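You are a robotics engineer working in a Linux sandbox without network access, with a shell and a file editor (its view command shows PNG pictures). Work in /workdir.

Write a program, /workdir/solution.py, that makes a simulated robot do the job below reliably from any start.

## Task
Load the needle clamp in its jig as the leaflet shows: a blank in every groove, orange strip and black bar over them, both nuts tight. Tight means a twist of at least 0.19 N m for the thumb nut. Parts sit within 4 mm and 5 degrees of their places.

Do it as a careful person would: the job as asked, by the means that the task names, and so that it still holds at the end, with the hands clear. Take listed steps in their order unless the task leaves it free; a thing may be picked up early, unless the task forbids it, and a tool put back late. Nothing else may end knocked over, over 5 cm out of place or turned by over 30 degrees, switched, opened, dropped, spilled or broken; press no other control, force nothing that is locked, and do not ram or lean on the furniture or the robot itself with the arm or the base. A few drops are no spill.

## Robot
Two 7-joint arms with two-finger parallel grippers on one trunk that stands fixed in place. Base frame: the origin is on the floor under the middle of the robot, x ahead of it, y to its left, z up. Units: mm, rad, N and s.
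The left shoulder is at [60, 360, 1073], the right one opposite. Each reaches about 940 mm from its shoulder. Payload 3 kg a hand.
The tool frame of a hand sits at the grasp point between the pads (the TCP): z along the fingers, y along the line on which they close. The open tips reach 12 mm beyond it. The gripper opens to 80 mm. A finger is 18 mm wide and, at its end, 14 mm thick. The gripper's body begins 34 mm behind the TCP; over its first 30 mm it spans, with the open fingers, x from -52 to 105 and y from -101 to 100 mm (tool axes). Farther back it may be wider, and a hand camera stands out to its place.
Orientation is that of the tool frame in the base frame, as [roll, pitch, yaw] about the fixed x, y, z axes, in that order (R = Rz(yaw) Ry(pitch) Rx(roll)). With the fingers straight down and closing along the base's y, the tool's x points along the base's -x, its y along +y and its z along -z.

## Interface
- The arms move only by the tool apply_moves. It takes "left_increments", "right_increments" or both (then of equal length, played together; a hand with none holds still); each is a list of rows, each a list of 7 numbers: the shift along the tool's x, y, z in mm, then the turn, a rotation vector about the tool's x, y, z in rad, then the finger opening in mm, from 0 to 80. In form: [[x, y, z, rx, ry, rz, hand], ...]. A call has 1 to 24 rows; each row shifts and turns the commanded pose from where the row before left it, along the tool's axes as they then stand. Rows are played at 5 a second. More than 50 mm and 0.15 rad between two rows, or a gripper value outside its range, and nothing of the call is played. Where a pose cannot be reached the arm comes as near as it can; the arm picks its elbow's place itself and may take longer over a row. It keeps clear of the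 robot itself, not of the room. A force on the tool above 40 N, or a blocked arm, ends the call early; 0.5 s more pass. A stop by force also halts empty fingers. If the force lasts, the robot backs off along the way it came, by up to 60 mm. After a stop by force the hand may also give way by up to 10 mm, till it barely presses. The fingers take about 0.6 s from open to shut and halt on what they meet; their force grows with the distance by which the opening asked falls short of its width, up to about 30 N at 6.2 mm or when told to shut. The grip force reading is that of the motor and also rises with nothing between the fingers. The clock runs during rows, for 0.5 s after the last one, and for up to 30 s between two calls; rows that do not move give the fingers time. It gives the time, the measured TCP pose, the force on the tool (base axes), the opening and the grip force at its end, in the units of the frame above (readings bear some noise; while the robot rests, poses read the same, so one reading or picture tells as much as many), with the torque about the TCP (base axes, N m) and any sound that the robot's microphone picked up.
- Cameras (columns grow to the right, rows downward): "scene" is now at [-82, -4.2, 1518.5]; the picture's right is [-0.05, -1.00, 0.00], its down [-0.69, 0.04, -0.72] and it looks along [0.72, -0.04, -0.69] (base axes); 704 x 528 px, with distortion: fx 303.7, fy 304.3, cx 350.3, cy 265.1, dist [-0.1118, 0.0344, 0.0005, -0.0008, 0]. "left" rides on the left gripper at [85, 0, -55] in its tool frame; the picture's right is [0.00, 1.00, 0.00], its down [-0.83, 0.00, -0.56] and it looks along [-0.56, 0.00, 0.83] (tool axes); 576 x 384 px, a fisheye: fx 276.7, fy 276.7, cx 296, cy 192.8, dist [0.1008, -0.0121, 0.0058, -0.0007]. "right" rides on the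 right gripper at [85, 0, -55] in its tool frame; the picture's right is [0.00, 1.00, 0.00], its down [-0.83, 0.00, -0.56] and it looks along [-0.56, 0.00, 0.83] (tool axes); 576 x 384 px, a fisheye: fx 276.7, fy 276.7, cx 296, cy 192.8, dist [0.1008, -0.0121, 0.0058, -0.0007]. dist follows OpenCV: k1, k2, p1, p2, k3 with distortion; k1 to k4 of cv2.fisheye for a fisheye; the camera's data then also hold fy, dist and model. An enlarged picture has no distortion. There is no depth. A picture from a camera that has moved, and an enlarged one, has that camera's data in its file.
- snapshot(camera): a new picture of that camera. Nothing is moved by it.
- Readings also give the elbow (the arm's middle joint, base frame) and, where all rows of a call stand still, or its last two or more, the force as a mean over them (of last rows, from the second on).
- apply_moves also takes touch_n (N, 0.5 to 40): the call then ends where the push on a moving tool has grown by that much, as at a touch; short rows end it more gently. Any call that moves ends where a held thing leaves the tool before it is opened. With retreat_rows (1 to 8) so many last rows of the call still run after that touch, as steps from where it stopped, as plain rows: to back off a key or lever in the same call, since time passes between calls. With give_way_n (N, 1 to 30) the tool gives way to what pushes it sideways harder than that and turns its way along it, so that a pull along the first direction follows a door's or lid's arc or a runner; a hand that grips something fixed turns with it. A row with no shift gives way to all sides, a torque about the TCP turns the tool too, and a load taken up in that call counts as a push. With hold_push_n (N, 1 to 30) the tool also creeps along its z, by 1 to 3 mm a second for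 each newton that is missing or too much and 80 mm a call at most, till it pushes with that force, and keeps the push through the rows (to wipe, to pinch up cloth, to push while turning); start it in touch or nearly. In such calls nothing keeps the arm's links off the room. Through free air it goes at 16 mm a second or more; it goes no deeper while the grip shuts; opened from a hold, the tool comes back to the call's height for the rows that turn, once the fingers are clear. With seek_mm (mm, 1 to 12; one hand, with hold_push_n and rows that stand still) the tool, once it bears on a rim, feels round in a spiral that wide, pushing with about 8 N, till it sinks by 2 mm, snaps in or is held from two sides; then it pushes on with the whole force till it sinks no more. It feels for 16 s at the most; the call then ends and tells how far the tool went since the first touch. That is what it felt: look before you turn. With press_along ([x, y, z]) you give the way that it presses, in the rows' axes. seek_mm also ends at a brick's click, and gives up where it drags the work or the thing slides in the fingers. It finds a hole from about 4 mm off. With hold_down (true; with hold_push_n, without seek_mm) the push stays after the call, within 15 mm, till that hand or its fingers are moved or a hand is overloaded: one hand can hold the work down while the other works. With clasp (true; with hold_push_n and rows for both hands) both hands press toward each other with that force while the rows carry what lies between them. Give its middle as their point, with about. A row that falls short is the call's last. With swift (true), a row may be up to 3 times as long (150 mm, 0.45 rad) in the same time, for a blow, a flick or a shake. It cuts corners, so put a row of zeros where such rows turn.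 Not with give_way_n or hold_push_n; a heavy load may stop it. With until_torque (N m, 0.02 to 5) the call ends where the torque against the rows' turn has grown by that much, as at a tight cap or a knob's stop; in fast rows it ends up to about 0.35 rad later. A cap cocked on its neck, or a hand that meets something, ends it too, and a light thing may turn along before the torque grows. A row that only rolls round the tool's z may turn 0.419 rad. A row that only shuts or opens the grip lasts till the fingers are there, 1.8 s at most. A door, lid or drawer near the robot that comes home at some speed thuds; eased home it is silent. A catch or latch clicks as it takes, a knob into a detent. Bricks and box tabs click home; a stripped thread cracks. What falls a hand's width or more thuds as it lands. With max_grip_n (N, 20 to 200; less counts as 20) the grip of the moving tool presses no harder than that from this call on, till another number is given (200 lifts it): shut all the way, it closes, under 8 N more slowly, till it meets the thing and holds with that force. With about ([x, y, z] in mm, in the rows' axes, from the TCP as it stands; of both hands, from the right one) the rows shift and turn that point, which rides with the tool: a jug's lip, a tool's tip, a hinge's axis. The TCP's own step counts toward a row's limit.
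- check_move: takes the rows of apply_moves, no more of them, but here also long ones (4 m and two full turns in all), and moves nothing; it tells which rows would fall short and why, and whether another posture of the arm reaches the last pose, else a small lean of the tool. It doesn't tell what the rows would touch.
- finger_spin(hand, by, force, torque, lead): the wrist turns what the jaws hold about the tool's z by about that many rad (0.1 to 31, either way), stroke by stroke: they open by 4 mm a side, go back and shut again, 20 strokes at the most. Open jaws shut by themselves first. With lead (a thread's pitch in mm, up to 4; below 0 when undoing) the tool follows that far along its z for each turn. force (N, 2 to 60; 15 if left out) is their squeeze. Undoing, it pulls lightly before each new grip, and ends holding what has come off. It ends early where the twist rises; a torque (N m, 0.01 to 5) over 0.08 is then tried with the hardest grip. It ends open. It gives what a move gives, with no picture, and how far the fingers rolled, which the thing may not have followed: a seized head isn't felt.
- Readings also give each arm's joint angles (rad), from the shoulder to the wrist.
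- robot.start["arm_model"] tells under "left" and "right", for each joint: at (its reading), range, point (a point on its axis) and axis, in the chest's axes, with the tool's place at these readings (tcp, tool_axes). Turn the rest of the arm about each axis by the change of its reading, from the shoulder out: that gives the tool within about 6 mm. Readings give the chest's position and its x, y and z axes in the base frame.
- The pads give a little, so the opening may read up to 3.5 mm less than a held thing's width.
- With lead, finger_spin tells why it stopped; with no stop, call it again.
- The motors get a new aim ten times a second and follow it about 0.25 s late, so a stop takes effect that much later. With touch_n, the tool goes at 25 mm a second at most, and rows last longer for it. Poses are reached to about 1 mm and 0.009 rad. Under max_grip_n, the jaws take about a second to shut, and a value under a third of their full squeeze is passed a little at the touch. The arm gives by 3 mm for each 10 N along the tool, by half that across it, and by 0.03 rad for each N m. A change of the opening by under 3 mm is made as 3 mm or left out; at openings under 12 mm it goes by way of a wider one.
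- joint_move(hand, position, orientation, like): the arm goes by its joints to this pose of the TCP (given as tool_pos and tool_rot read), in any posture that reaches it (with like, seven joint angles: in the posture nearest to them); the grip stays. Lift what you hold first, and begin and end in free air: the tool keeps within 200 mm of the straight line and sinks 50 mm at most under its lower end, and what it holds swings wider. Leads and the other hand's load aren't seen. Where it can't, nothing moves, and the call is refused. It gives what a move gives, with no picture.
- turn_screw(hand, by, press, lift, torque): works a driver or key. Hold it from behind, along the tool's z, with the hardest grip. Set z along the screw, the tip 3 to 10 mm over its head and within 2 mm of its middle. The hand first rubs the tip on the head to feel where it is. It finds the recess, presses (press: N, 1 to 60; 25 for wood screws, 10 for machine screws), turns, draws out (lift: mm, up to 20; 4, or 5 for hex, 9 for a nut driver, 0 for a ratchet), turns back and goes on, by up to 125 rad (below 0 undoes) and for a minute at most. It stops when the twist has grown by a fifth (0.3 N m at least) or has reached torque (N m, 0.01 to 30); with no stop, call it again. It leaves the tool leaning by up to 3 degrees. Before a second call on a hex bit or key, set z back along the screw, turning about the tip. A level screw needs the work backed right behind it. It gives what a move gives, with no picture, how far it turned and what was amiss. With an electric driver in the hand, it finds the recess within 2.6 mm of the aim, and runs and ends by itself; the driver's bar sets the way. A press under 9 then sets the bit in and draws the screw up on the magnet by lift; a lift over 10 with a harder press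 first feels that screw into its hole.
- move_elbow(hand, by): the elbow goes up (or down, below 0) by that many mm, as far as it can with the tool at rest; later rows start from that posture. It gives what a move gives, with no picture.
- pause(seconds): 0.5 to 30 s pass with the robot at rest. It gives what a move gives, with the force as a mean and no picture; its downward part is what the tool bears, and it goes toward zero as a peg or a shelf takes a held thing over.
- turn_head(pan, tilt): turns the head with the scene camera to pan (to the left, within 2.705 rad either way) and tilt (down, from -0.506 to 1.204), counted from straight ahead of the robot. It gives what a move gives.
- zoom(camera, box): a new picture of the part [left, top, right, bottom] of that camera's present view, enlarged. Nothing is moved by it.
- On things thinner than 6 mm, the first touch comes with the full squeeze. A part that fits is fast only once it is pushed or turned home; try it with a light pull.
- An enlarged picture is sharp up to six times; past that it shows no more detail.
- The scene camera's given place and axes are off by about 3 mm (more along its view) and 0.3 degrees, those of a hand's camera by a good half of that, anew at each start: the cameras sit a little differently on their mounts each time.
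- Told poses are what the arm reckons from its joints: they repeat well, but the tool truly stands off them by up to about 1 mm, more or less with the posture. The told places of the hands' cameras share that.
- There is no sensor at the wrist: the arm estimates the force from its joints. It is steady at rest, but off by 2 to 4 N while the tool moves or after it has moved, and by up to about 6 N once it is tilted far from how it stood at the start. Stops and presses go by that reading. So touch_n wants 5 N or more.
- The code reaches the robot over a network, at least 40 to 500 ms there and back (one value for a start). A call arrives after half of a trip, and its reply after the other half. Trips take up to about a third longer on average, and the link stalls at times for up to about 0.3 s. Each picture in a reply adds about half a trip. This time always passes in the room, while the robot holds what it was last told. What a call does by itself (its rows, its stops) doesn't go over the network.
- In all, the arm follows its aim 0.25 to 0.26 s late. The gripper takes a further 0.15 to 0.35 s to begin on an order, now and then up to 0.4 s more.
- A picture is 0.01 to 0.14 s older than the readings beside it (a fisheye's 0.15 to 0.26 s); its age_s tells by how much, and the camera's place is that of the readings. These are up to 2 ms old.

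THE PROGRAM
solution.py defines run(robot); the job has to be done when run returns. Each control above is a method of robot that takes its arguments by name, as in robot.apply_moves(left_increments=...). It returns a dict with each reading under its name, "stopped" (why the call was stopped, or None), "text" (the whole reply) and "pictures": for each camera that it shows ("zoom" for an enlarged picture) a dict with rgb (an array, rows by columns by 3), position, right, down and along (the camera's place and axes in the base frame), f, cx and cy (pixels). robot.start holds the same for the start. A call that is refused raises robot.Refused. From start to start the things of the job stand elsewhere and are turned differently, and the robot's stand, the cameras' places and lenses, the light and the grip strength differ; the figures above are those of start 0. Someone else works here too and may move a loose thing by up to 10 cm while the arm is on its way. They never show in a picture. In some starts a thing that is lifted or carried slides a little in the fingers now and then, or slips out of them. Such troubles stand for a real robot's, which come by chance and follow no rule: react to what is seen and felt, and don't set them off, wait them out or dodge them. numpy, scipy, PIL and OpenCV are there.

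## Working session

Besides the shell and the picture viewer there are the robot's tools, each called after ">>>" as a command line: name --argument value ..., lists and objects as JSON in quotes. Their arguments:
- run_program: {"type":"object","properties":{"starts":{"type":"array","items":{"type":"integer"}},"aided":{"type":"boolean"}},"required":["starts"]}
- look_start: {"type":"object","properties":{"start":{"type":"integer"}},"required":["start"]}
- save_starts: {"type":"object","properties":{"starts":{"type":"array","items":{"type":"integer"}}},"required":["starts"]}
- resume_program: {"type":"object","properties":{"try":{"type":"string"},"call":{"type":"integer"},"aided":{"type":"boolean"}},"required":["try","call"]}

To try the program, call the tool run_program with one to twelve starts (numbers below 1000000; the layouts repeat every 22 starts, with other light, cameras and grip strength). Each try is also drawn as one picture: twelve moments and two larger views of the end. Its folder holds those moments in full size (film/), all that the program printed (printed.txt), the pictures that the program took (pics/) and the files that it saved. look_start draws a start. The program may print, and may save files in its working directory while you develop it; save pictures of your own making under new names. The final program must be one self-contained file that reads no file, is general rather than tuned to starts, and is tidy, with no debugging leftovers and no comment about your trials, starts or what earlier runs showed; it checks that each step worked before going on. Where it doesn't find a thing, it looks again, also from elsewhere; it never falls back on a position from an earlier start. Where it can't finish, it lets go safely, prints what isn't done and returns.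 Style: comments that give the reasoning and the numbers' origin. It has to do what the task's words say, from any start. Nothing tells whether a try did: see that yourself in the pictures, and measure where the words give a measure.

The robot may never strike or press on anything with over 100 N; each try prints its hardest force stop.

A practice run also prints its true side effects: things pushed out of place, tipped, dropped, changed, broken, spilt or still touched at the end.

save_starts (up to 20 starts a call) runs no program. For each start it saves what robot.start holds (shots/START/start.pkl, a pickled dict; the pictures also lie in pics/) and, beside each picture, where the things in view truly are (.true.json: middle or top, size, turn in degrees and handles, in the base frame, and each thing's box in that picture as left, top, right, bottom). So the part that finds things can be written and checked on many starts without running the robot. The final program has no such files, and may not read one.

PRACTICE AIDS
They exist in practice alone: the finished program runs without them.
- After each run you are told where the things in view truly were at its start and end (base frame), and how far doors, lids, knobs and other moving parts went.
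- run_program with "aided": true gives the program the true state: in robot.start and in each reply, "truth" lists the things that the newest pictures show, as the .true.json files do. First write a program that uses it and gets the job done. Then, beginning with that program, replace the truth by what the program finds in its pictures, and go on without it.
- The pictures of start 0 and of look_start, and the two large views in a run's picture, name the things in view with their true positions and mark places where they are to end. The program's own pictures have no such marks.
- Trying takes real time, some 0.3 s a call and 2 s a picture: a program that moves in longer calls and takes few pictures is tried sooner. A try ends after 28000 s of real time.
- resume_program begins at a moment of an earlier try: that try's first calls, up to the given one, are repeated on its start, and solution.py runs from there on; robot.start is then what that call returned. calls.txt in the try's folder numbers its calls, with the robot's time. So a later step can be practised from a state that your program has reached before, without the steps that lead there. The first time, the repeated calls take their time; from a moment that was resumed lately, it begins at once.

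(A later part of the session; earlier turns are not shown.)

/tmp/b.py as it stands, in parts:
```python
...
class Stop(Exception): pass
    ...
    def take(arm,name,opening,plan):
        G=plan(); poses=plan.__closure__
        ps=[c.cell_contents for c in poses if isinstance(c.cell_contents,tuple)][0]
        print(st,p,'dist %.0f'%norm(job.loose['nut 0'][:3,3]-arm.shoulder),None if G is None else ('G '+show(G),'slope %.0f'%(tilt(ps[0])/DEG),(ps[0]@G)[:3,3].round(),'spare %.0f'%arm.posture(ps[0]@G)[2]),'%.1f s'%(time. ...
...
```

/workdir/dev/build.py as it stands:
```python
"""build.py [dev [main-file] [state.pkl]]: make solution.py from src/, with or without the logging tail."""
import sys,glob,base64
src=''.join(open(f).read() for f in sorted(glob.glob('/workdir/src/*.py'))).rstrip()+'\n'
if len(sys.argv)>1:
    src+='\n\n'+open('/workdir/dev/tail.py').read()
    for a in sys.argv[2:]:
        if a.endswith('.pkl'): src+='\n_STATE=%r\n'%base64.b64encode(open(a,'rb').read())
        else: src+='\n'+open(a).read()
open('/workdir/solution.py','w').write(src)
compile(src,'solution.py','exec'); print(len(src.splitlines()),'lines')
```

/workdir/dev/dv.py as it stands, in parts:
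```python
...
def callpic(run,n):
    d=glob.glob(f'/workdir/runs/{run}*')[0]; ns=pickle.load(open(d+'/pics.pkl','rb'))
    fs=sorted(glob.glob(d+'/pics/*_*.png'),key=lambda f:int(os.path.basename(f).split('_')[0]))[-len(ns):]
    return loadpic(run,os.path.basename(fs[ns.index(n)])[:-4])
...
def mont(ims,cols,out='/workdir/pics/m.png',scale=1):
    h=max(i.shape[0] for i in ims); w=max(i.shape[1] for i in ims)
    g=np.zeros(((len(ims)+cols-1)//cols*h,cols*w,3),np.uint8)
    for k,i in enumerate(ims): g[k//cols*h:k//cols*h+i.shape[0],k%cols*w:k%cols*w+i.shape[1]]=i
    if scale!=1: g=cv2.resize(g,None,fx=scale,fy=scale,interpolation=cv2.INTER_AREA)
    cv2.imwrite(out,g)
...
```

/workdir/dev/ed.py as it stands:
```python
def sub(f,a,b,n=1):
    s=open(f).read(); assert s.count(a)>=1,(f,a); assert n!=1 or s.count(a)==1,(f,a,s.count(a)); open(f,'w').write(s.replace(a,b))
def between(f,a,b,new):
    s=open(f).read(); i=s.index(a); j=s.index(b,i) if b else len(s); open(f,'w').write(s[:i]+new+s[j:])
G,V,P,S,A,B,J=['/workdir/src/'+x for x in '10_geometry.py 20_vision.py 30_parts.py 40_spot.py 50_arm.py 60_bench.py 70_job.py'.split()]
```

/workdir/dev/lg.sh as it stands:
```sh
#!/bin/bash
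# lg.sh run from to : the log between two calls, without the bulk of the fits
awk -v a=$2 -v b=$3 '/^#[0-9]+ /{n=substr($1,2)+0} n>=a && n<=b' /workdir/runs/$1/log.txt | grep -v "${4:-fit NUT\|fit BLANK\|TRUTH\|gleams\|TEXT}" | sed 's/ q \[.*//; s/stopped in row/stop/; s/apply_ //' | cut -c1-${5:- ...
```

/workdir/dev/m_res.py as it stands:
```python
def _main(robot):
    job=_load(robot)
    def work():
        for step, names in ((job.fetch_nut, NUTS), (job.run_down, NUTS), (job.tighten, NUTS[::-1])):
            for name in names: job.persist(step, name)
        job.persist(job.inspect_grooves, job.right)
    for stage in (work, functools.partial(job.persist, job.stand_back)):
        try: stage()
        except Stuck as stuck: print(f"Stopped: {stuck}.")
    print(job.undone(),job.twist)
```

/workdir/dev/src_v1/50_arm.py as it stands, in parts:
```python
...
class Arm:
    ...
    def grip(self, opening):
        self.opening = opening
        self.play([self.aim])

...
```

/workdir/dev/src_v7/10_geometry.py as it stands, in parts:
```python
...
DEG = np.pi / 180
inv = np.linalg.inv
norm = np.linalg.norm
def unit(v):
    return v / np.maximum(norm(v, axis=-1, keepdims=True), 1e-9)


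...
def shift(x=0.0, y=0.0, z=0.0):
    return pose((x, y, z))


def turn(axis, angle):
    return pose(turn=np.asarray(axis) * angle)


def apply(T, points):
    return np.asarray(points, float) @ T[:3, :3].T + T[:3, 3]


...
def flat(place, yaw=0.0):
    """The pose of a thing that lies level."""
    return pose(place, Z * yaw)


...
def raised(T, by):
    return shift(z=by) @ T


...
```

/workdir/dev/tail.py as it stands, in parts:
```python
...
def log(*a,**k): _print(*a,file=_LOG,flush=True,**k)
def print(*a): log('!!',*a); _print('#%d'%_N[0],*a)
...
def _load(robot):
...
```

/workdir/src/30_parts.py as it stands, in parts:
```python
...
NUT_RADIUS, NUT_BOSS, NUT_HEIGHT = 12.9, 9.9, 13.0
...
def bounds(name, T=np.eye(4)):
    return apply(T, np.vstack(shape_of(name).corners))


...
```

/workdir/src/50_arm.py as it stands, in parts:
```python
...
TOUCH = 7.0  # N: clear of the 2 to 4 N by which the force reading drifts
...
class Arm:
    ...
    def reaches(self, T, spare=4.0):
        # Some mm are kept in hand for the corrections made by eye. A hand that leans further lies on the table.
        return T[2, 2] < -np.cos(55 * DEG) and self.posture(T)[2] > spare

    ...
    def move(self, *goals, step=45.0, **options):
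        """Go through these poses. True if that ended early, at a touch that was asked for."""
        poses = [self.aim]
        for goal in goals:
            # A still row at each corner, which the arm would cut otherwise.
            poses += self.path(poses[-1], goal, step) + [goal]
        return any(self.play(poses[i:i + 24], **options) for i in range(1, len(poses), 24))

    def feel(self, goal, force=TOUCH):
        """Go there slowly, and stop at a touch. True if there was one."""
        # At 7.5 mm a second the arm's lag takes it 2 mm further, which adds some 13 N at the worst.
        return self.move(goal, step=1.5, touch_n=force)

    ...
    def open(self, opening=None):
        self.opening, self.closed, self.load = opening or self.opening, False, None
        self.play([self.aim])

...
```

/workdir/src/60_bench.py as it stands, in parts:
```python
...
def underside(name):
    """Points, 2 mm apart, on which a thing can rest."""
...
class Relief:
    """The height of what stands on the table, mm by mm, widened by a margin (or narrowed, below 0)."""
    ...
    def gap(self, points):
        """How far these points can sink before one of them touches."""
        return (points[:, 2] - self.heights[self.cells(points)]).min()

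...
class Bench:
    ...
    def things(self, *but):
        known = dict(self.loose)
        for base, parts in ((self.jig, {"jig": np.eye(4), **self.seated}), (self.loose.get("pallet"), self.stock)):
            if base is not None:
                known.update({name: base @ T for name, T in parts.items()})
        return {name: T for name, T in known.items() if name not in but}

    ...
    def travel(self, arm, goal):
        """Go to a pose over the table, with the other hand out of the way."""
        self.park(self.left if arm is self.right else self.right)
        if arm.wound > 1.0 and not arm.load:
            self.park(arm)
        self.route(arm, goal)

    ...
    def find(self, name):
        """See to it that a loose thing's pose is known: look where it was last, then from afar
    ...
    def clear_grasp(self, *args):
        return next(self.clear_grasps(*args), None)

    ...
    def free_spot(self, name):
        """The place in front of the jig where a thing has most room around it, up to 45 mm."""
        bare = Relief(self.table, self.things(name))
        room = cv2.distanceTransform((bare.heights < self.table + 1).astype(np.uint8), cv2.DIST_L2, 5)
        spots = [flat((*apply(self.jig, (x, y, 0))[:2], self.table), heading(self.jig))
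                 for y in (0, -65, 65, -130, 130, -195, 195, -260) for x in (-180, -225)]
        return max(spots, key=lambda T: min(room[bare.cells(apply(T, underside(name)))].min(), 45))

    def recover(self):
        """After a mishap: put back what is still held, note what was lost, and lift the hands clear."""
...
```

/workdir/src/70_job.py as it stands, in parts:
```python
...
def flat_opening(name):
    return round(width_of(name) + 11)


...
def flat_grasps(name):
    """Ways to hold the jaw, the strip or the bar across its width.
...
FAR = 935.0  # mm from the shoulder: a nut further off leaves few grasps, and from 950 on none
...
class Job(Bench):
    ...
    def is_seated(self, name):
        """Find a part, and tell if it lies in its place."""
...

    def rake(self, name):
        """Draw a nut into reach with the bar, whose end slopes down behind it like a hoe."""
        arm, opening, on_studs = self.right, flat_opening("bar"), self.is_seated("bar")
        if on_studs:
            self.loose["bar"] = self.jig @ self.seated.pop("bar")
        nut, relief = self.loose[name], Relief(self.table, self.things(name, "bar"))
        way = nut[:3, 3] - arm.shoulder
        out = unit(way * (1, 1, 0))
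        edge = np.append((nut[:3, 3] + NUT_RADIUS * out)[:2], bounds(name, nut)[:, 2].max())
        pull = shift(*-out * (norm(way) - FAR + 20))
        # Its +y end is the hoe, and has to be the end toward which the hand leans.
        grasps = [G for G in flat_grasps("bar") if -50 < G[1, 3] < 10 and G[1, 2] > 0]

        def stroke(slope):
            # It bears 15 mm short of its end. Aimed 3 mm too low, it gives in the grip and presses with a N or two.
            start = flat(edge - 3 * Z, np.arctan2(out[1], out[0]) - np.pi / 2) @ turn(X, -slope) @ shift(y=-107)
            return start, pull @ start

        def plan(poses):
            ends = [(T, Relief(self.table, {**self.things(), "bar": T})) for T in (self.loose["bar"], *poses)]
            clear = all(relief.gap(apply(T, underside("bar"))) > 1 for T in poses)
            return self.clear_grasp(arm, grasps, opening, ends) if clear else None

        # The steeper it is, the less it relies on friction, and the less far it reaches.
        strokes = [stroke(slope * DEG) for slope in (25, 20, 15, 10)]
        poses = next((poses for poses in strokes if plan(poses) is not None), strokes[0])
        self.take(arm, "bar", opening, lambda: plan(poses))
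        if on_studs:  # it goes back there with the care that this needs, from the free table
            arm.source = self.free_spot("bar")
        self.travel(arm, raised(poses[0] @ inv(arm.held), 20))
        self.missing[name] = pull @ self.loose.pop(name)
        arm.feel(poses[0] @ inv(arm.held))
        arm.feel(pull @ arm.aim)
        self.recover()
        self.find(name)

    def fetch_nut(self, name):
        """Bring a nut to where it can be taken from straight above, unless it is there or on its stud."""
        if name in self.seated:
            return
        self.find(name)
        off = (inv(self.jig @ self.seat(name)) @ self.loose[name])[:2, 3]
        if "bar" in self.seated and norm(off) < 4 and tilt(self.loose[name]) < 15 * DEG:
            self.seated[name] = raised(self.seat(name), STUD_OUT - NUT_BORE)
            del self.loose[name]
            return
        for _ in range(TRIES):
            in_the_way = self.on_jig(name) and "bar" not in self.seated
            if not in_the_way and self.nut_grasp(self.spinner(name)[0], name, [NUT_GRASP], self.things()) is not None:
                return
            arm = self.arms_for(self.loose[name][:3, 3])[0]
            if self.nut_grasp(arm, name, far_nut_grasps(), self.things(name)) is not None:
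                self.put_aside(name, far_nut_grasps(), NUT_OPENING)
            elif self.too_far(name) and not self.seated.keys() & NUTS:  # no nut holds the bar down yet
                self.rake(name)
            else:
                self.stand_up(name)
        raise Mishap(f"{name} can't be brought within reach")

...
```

```bash
cd /workdir; bash dev/lg.sh 040_start182 50 100 "gleams\|TEXT\|fit BLANK\|fit NUT\|TRUTH" 170 | head -70; python - <<'E'
import re
L=open('/workdir/runs/040_start182/log.txt').read().split('\n')
for l in L:
    if 'TRUTH' in l: print([x for x in l.split(';') if 'nut' in x or 'bar' in x])
E
cat > /tmp/a.py <<'E'
exec(open('dev/dv.py').read())
import re
L=open('runs/040_start182/log.txt').read().split('\n'); ns=[]
for a,b in zip(L,L[1:]):
    if 'TRUTH' in b: ns.append(int(re.match(r'#(\d+)',a).group(1))+1)
mont([callpic('040_start182',n)['rgb'][...,::-1] for n in ns[:2]],2)
E
python /tmp/a.py
```

```text
#51 t125 r rows24  -> [ 699.3 -273.   863.8] w39.7 g0 F[-1.3 -0.2 -0.1] 
#52 t131 r rows24  -> [ 817.8 -337.1  871.9] w39.7 g0 F[-0.6  0.3 -1.7] 
#53 t132 r rows1  -> [ 817.6 -337.4  871.4] w39.7 g0 F[ 0.3  0.  -0.8] 
   fit BAR [54] [ 816.44 -334.41  765.13] [-0.01 -0.01 -0.97] q0.67 moved [ 0.23 -0.98  0.47] 41:0.85 332:0.79 47:0.57
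#55 t133 r rows3  -> [ 815.7 -364.3  803.7] w39.7 g0 F[-0.8 -1.2 -2.1] 
#56 t137 r rows17 {'touch_n': 7.0} -> [ 815.8 -365.   780.3] w39.7 g0 F[ 0.1  0.5 -1.7] 
#57 t139 r rows1  -> [ 815.6 -365.1  780.3] w27.8 g26 F[-0.1  0.8 -1.8] 
#58 t141 r rows5  -> [ 815.7 -364.6  792.2] w27.8 g26 F[-0.3 -1.6 -3.7] 
#59 t146 r rows24  -> [ 699.3 -296.2  913.6] w27.8 g26 F[ 2.4  0.1 -2. ] 
#60 t152 r rows24  -> [ 699.6 -295.9  914.4] w27.8 g26 F[ 1.1 -0.1 -1.4] 
#61 t154 r rows8  -> [ 844.8 -227.7  842. ] w27.8 g25 F[ 0.9  0.  -0.9] 
#62 t158 r rows15 {'touch_n': 7.0} -> [ 844.7 -227.4  822.9] w27.8 g26 F[ 1.8  1.7 -2. ] 
#64 t163 r rows24 {'touch_n': 7.0} -> [ 808.7 -234.1  823.3] w27.8 g26 F[-0.8  0.  -2.1] 
#65 t166 r rows8 {'touch_n': 7.0} -> [ 798.7 -235.6  823.4] w27.8 g26 F[ 1.  -0.9 -1.1] 
#67 t167 r rows2  -> [ 798.8 -235.3  853.7] w27.8 g26 F[ 1.7 -1.1 -1.2] 
#68 t172 r rows24  -> [ 699.4 -301.   914.6] w27.8 g26 F[ 2.4 -1.6 -1.2] 
#69 t178 r rows24  -> [ 737.2 -322.5  914.7] w27.8 g27 F[-0.8 -1.  -1.8] 
#70 t180 r rows7  -> [ 814.3 -365.2  815.1] w27.8 g26 F[ 0.2 -1.4 -4.7] 
#71 t185 r rows24 {'touch_n': 7.0} -> [ 815.1 -365.6  780.7] w27.8 g26 F[ 0.3 -1.  -0.3] 
#72 t186 r rows2 {'touch_n': 7.0} -> [ 815.4 -365.9  780.4] w27.8 g26 F[-1.4 -0.7  3.7] 
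#74 t188 r rows2  -> [ 815.3 -366.9  780.4] w27.8 g26 F[ 1.  -0.4  0.9] 
#75 t189 r rows1  -> [ 814.4 -366.7  780.3] w38.6 g0 F[ 0.5 -1.2  0.7] 
#76 t190 r rows3  -> [ 814.9 -366.4  825.1] w38.6 g0 F[ 0.4 -1.1 -2.1] 
#77 t195 r rows24  -> [ 699.6 -291.8  841.7] w80.0 g0 F[ 0.4 -0.8 -0.2] 
#78 t201 r rows24  -> [ 699.3 -291.7  842.2] w80.0 g0 F[-1.1 -1.   2.7] 
#79 t202 r rows4  -> [ 787.5 -218.1  858. ] w80.0 g0 F[-0.3 -2.3  0.7] 
   find_in ('nut 0', 80, True, '[ 931.86 -213.02  743.52] [0. 0. 0.]')
   find_in ('nut 1', 80, True, '[ 909.32 -330.32  743.52] [0. 0. 0.]')
#84 t218 r rows7  -> [ 927.3 -213.6  804.3] w38.3 g0 F[0.2 0.  1.7] 
#86 t219 r rows2  -> [ 928.5 -213.7  783.9] w38.3 g0 F[-1.2  1.1  1. ] 
#87 t223 r rows17 {'touch_n': 7.0} -> [ 927.6 -213.6  760.3] w38.3 g0 F[-0.6 -0.5  0.8] 
#88 t224 r rows1  -> [ 927.6 -213.7  760.3] w24.6 g26 F[-1.3 -0.3  0.7] 
#89 t226 r rows5  -> [ 927.3 -214.   772. ] w24.6 g26 F[ 0.9 -2.   0.8] 
#90 t230 r rows15  -> [631.  -47.3 771.3] w24.4 g26 F[-1.  -0.1  2.4] 
#91 t232 r rows10 {'touch_n': 7.0} -> [631.  -47.5 759.3] w24.4 g26 F[ 0.5 -1.1  1.3] 
#92 t233 r rows2  -> [630.7 -46.4 760.1] w24.4 g26 F[ 0.6 -1.3  0.4] 
#93 t234 r rows1  -> [630.8 -46.4 760.3] w38.6 g0 F[ 0.6 -1.4  0.8] 
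#94 t236 r rows3  -> [630.4 -47.1 805. ] w38.6 g0 F[-0.7  0.5  2.9] 
== checkpoint fetch_nut_nut1 call 95 real 115 s
#96 t240 r rows14  -> [ 904.8 -330.9  804.2] w38.6 g0 F[0.7 0.  1.6] 
#98 t242 r rows2  -> [ 906.7 -331.4  783.3] w38.6 g0 F[-0.6 -0.1  1.5] 
#99 t246 r rows17 {'touch_n': 7.0} -> [ 907.2 -331.5  759.9] w38.6 g0 F[0.8 1.  1.1] 
#100 t247 r rows1  -> [ 907.1 -331.5  759.8] w25.2 g26 F[0.7 0.8 1. ] 
[' mp bar [863.0, -225.0, 799.0] y-171.0 t22', ' mb nut [949.0, -212.0, 747.0] y-104.0 t0', ' mb nut [910.0, -333.0, 746.0] y-93.0 t0']
[' mp bar [818.0, -233.0, 800.0] y-171.0 t20', ' mb nut [933.0, -214.0, 746.0] y-101.0 t0', ' mb nut [910.0, -333.0, 746.0] y-93.0 t0']
[' mp bar [815.0, -339.0, 765.0] y-91.0 t0', ' mb nut [933.0, -214.0, 746.0] y-101.0 t0', ' mb nut [910.0, -333.0, 746.0] y-93.0 t0']
```

View /workdir/pics/m.png

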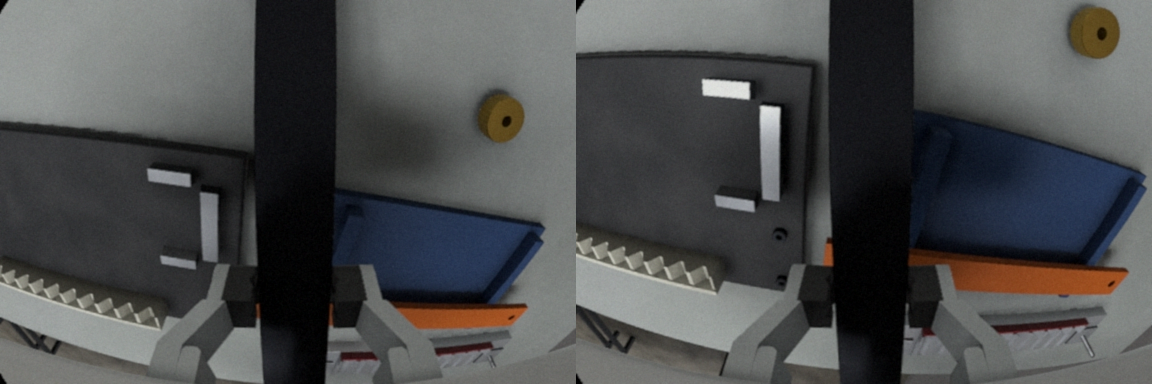

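```bash
cd /workdir; cat > dev/m_rake2.py <<'E'
def _nut(robot):
    t=robot.snapshot(camera='scene')['truth']; t=t['things'] if isinstance(t,dict) else t
    n=max((x for x in t if 'nut' in x['name']),key=lambda x:x['centre'][1])
    return np.array(n['centre']),n['tilt'],{x['name'][-5:]:x['tilt'] for x in t if 'bar' in x['name'] or 'strip' in x['name']}
def _main(robot):
    job=_load(robot); arm=job.right
    for tool,slope,pull in (('strip',15,24),('strip',25,24),('bar',30,28)):
        job.is_seated(tool)
        p=_nut(robot)[0]; way=p-arm.shoulder; out=unit(way*(1,1,0))
        grasps=[G for G in flat_grasps(tool) if -50<G[1,3]<-20 and G[1,2]>0]
        job.take(arm,tool,flat_opening(tool),lambda:job.clear_grasp(arm,grasps,flat_opening(tool),[(job.loose[tool],Relief(job.table,job.things()))]))
        edge=np.append((p+NUT_RADIUS*out)[:2],job.table+13-3)
        start=flat(edge,np.arctan2(out[1],out[0])-np.pi/2)@turn(X,-slope*DEG)@shift(y=-102)
        job.travel(arm,raised(start@inv(arm.held),20)); arm.feel(start@inv(arm.held))
        log('RAKE',tool,slope,_nut(robot))
        for i in range(pull//4):
            arm.feel(shift(*-4*out)@arm.aim); log('RAKE',4*i+4,_nut(robot))
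        job.recover()
E
python dev/build.py dev dev/m_rake2.py runs/039_start182/state_050_fetch_nut_nut1.pkl
```

```text
2127 lines
```

>>> resume_program --try "039_start182" --call 50 --aided true

```text
start 182: the program ran to its end; ended at 317 s after 102 calls; force stops 0; side effects: none; picture: runs/041_start182/film.png
truly, at the start (base frame, mm): grooved clamp jaw middle [654.0, -393.0, 761.0], turned -86.0 degrees; needle blank middle [800.0, 351.0, 762.0], turned -107.0 degrees; needle blank middle [796.0, 334.0, 762.0], turned -107.0 degrees; needle blank middle [792.0, 316.0, 762.0], turned -107.0 degrees; needle blank middle [785.0, 299.0, 762.0], turned -107.0 degrees; needle blank middle [781.0, 282.0, 762.0], turned -107.0 degrees; needle blank middle [776.0, 264.0, 762.0], turned -107.0 degrees; needle blank middle [769.0, 248.0, 762.0], turned -107.0 degrees; needle blank middle [765.0, 230.0, 762.0], turned -107.0 degrees; needle blank middle [761.0, 213.0, 762.0], turned -107.0 degrees; needle blank middle [754.0, 196.0, 762.0], turned -107.0 degrees; pressure strip middle [756.0, -337.0, 763.0], turned -91.0 degrees; clamp bar middle [815.0, -338.0, 765.0], turned -91.0 degrees; thumb nut middle [936.0, -271.0, 746.0], turned -96.0 degrees; thumb nut middle [910.0, -333.0, 746.0], turned -93.0 degrees; blank pallet middle [778.0, 273.0, 752.0], turned -107.0 degrees
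truly, at the end (base frame, mm): grooved clamp jaw middle [654.0, -393.0, 761.0], turned -86.0 degrees; needle blank middle [800.0, 351.0, 762.0], turned -107.0 degrees; needle blank middle [796.0, 334.0, 762.0], turned -107.0 degrees; needle blank middle [792.0, 316.0, 762.0], turned -107.0 degrees; needle blank middle [785.0, 299.0, 762.0], turned -107.0 degrees; needle blank middle [781.0, 282.0, 762.0], turned -107.0 degrees; needle blank middle [776.0, 264.0, 762.0], turned -107.0 degrees; needle blank middle [769.0, 248.0, 762.0], turned -107.0 degrees; needle blank middle [765.0, 230.0, 762.0], turned -107.0 degrees; needle blank middle [761.0, 213.0, 762.0], turned -107.0 degrees; needle blank middle [754.0, 196.0, 762.0], turned -107.0 degrees; pressure strip middle [755.0, -339.0, 763.0], turned -92.0 degrees; clamp bar middle [815.0, -340.0, 765.0], turned -92.0 degrees; thumb nut middle [908.0, -220.0, 746.0], turned -93.0 degrees; thumb nut middle [910.0, -333.0, 746.0], turned -93.0 degrees; strip rest middle [786.0, -338.0, 750.0], turned -91.0 degrees
```

```bash
cd /workdir; grep "RAKE\|!!" runs/041_start182/log.txt | cut -c1-150
```

```text
RAKE strip 15 (array([ 949., -211.,  748.]), 7, {'strip': 13, 'p bar': 0, ' rest': 0})
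RAKE 4 (array([ 947., -212.,  747.]), 0, {'strip': 13, 'p bar': 0, ' rest': 0})
RAKE 8 (array([ 946., -212.,  747.]), 0, {'strip': 13, 'p bar': 0, ' rest': 0})
RAKE 12 (array([ 945., -212.,  747.]), 0, {'strip': 12, 'p bar': 0, ' rest': 0})
RAKE 16 (array([ 944., -213.,  747.]), 0, {'strip': 12, 'p bar': 0, ' rest': 0})
RAKE 20 (array([ 941., -213.,  746.]), 0, {'strip': 12, 'p bar': 0, ' rest': 0})
RAKE 24 (array([ 937., -214.,  747.]), 0, {'strip': 12, 'p bar': 0, ' rest': 0})
RAKE strip 25 (array([ 938., -214.,  748.]), 7, {'strip': 23, 'p bar': 0, ' rest': 0})
RAKE 4 (array([ 936., -214.,  746.]), 0, {'strip': 22, 'p bar': 0, ' rest': 0})
RAKE 8 (array([ 934., -214.,  746.]), 0, {'strip': 22, 'p bar': 0, ' rest': 0})
RAKE 12 (array([ 932., -214.,  747.]), 0, {'strip': 22, 'p bar': 0, ' rest': 0})
RAKE 16 (array([ 929., -215.,  747.]), 0, {'strip': 22, 'p bar': 0, ' rest': 0})
RAKE 20 (array([ 927., -216.,  746.]), 0, {'strip': 22, 'p bar': 0, ' rest': 0})
RAKE 24 (array([ 924., -217.,  747.]), 0, {'strip': 22, 'p bar': 0, ' rest': 0})
RAKE bar 30 (array([ 924., -217.,  747.]), 2, {'strip': 0, 'p bar': 29, ' rest': 0})
RAKE 4 (array([ 923., -217.,  747.]), 0, {'strip': 0, 'p bar': 28, ' rest': 0})
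RAKE 8 (array([ 920., -218.,  747.]), 0, {'strip': 0, 'p bar': 28, ' rest': 0})
RAKE 12 (array([ 917., -219.,  746.]), 0, {'strip': 0, 'p bar': 27, ' rest': 0})
RAKE 16 (array([ 915., -219.,  747.]), 0, {'strip': 0, 'p bar': 27, ' rest': 0})
RAKE 20 (array([ 913., -219.,  747.]), 0, {'strip': 0, 'p bar': 27, ' rest': 0})
RAKE 24 (array([ 911., -219.,  747.]), 0, {'strip': 0, 'p bar': 26, ' rest': 0})
RAKE 28 (array([ 908., -220.,  747.]), 0, {'strip': 0, 'p bar': 26, ' rest': 0})
```

```bash
cd /workdir; cat > /tmp/e.py <<'E'
exec(open('dev/ed.py').read())
between(J,"    def rake(self, name):","    def fetch_nut(self, name):",'''    def rake(self, name):
        """Draw a nut into reach with the bar, whose end slopes down behind it like a hoe."""
        arm, opening, on_studs = self.right, flat_opening("bar"), self.is_seated("bar")
        if on_studs:
            self.loose["bar"] = self.jig @ self.seated.pop("bar")
        way = self.loose[name][:3, 3] - arm.shoulder
        out = unit(way * (1, 1, 0))
        # The nut slips under the bar and follows only by half, so it comes 15 mm with each stroke of 30.
        starts, stroke = np.arange(0, norm(way) - FAR + 15, 15), 30

        def hoe(slope, drawn):
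            # It bears on the nut's far edge, 20 mm short of its +y end. Aimed 3 mm too low, it gives in the grip.
            edge = self.loose[name][:3, 3] + (NUT_RADIUS - drawn) * out
            edge[2] = bounds(name, self.loose[name])[:, 2].max() - 3
            return flat(edge, np.arctan2(-out[0], out[1]) + np.pi) @ turn(X, -slope) @ shift(y=-102)

        def plan(slope):
            poses, relief = [hoe(slope, 0), hoe(slope, starts[-1] + stroke)], Relief(self.table, self.things(name, "bar"))
            if any(relief.gap(apply(T, underside("bar"))) < 1 for T in poses):
                return None
            ends = [(T, Relief(self.table, {**self.things(), "bar": T})) for T in [self.loose["bar"]] + poses]
            grasps = [G for G in flat_grasps("bar") if -50 < G[1, 3] < 10 and G[1, 2] > 0]  # they lean toward that end
            return self.clear_grasp(arm, grasps, opening, ends)

        # The flatter it lies, the further it reaches.
        slope = next((slope for slope in np.array([20, 15]) * DEG if plan(slope) is not None), 10 * DEG)
        self.take(arm, "bar", opening, lambda: plan(slope))
        if on_studs:  # it goes back there from the free table, with the care that this needs
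            arm.source = self.free_spot("bar")
        self.travel(arm, raised(hoe(slope, 0) @ inv(arm.held), 15))
        for drawn in starts:
            start, end = (hoe(slope, drawn + by) @ inv(arm.held) for by in (0, stroke))
            arm.move(raised(start, 15))
            arm.move(start, end, raised(end, 15), step=4, touch_n=TOUCH)
        self.missing[name] = shift(*-out * (starts[-1] + stroke / 2)) @ self.loose.pop(name)
        self.recover()  # this puts the bar down
        self.find(name)

''')
sub(J,"np.arctan2(-out[0], out[1]) + np.pi)","np.arctan2(out[1], out[0]) - np.pi / 2)")
sub(J,"""            poses, relief = [hoe(slope, 0), hoe(slope, starts[-1] + stroke)], Relief(self.table, self.things(name, "bar"))
""","""            poses = [hoe(slope, 0), hoe(slope, starts[-1] + stroke)]
            relief = Relief(self.table, self.things(name, "bar"))
""")
E
python /tmp/e.py; awk 'length>120' src/*.py
cat > dev/m_rake3.py <<'E'
def _nut(robot):
    t=robot.snapshot(camera='scene').get('truth') or []; t=t['things'] if isinstance(t,dict) else t
    return [(x['name'][-3:],x['centre'],x['tilt']) for x in t if 'nut' in x['name'] or 'bar' in x['name']]
_move=Arm.move
def _move2(s,*g,**k):
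    r=_move(s,*g,**k)
    if s.load=='bar' and len(g)==3 and 'touch_n' in k: log('RAKE',r,_nut(s.robot))
    return r
Arm.move=_move2
E
python dev/build.py dev dev/m_rake3.py dev/m_res.py runs/039_start182/state_265_fetch_nut_nut0.pkl; grep -n "031_start94" -l runs/031_start94/* 2>/dev/null; grep -n "nut 0" runs/031_start94/log.txt | head -8 | cut -c1-160; ls runs/031_start94/*.pkl | head
```

```text
2132 lines
47:   find_in ('nut 0', 17, True, '[ 940.52 -270.78  739.76] [0. 0. 0.]')
348:!! Mishap: the nut 0 is not where it was.
411:   find_in ('nut 0', 229, True, '[ 983.92 -197.83  739.58] [0. 0. 0.]')
805:   find_in ('nut 0', 233, True, '[ 977.23 -198.09  756.62] [ -0.04 152.66   0.01]')
806:!! Mishap: there is no room to take the nut 0.
907:   find_in ('nut 0', 239, True, '[ 983.53 -198.25  744.35] [  44.56    0.29 -173.66]')
908:!! Mishap: there is no room to take the nut 0.
1009:   find_in ('nut 0', 242, True, '[ 983.53 -198.18  744.34] [  44.52    0.14 -174.05]')
runs/031_start94/fits.pkl
runs/031_start94/pics.pkl
runs/031_start94/state_032_install_jaw.pkl
runs/031_start94/state_048_cover_blanks.pkl
runs/031_start94/state_048_load_blank.pkl
runs/031_start94/state_063_load_blank.pkl
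runs/031_start94/state_076_load_blank.pkl
runs/031_start94/state_089_load_blank.pkl
runs/031_start94/state_102_load_blank.pkl
runs/031_start94/state_115_load_blank.pkl
```

>>> resume_program --try "039_start182" --call 265 --aided true

```text
start 182: the program ran to its end; ended at 1347 s after 281 calls; force stops 0; side effects: none; picture: runs/042_start182/film.png
truly, at the start (base frame, mm): grooved clamp jaw middle [654.0, -393.0, 761.0], turned -86.0 degrees; needle blank middle [800.0, 351.0, 762.0], turned -107.0 degrees; needle blank middle [796.0, 334.0, 762.0], turned -107.0 degrees; needle blank middle [792.0, 316.0, 762.0], turned -107.0 degrees; needle blank middle [785.0, 299.0, 762.0], turned -107.0 degrees; needle blank middle [781.0, 282.0, 762.0], turned -107.0 degrees; needle blank middle [776.0, 264.0, 762.0], turned -107.0 degrees; needle blank middle [769.0, 248.0, 762.0], turned -107.0 degrees; needle blank middle [765.0, 230.0, 762.0], turned -107.0 degrees; needle blank middle [761.0, 213.0, 762.0], turned -107.0 degrees; needle blank middle [754.0, 196.0, 762.0], turned -107.0 degrees; pressure strip middle [756.0, -337.0, 763.0], turned -91.0 degrees; clamp bar middle [815.0, -338.0, 765.0], turned -91.0 degrees; thumb nut middle [936.0, -271.0, 746.0], turned -96.0 degrees; thumb nut middle [910.0, -333.0, 746.0], turned -93.0 degrees; blank pallet middle [778.0, 273.0, 752.0], turned -107.0 degrees
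truly, at the end (base frame, mm): grooved clamp jaw middle [816.0, -50.0, 771.0], turned -90.0 degrees; needle blank middle [777.0, -131.0, 764.0], turned -90.0 degrees; needle blank middle [777.0, -113.0, 764.0], turned -90.0 degrees; needle blank middle [776.0, -94.0, 764.0], turned -90.0 degrees; needle blank middle [777.0, -76.0, 764.0], turned -90.0 degrees; needle blank middle [775.0, -59.0, 764.0], turned -90.0 degrees; needle blank middle [776.0, -41.0, 764.0], turned -90.0 degrees; needle blank middle [777.0, -23.0, 764.0], turned -90.0 degrees; needle blank middle [776.0, -5.0, 764.0], turned -90.0 degrees; needle blank middle [777.0, 13.0, 764.0], turned -90.0 degrees; needle blank middle [776.0, 31.0, 764.0], turned -90.0 degrees; pressure strip middle [808.0, -49.0, 768.0], turned -90.0 degrees; clamp bar middle [807.0, -49.0, 776.0], turned -90.0 degrees; thumb nut middle [807.0, -160.0, 787.0], turned -132.0 degrees; thumb nut middle [807.0, 60.0, 787.0], turned -120.0 degrees; blank pallet middle [778.0, 273.0, 752.0], turned -107.0 degrees
#546 [] {'nut 0': np.float64(0.30933333333333335), 'nut 1': np.float64(0.278)}
```

```bash
cd /workdir; grep "RAKE\|!!\|find_in\|checkpoint" runs/042_start182/log.txt | cut -c1-170
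```

```text
== checkpoint fetch_nut_nut0 call 265 real 204 s
   find_in ('nut 0', 267, True, '[ 949.23 -210.5   740.91] [0. 0. 0.]')
RAKE False [('bar', [840.0, -229.0, 804.0], 17), ('nut', [932.0, -214.0, 746.0], 0), ('nut', [637.0, -49.0, 746.0], 0)]
RAKE False [('bar', [825.0, -232.0, 804.0], 16), ('nut', [919.0, -216.0, 746.0], 0), ('nut', [637.0, -49.0, 746.0], 0)]
RAKE False [('bar', [811.0, -234.0, 804.0], 16), ('nut', [911.0, -217.0, 746.0], 0), ('nut', [637.0, -49.0, 746.0], 0)]
   find_in ('nut 0', 301, True, '[ 911.73 -215.97  740.74] [0. 0. 0.]')
== checkpoint fetch_nut_nut1 call 314 real 289 s
== checkpoint run_down_nut0 call 314 real 289 s
== checkpoint fetch_nut_nut0 call 314 real 289 s
== checkpoint install_bar call 314 real 289 s
== checkpoint run_down_nut1 call 356 real 559 s
== checkpoint fetch_nut_nut1 call 356 real 559 s
== checkpoint install_bar call 356 real 559 s
== checkpoint tighten_nut1 call 383 real 768 s
== checkpoint tighten_nut0 call 434 real 823 s
!! [] {'nut 0': np.float64(0.30933333333333335), 'nut 1': np.float64(0.278)}
```

```bash
cd /workdir && ls && wc -l src/*.py && awk 'length>120' src/*.py | head && cat dev/build.py
```

```text
dev
ov.py
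pics
runs
shots
solution.py
src
start0
   132 src/10_geometry.py
   219 src/20_vision.py
   196 src/30_parts.py
   108 src/40_spot.py
   194 src/50_arm.py
   559 src/60_bench.py
   610 src/70_job.py
  2018 total
"""build.py [dev [main-file] [state.pkl]]: make solution.py from src/, with or without the logging tail."""
import sys,glob,base64
src=''.join(open(f).read() for f in sorted(glob.glob('/workdir/src/*.py'))).rstrip()+'\n'
if len(sys.argv)>1:
    src+='\n\n'+open('/workdir/dev/tail.py').read()
    for a in sys.argv[2:]:
        if a.endswith('.pkl'): src+='\n_STATE=%r\n'%base64.b64encode(open(a,'rb').read())
        else: src+='\n'+open(a).read()
open('/workdir/solution.py','w').write(src)
compile(src,'solution.py','exec'); print(len(src.splitlines()),'lines')
```

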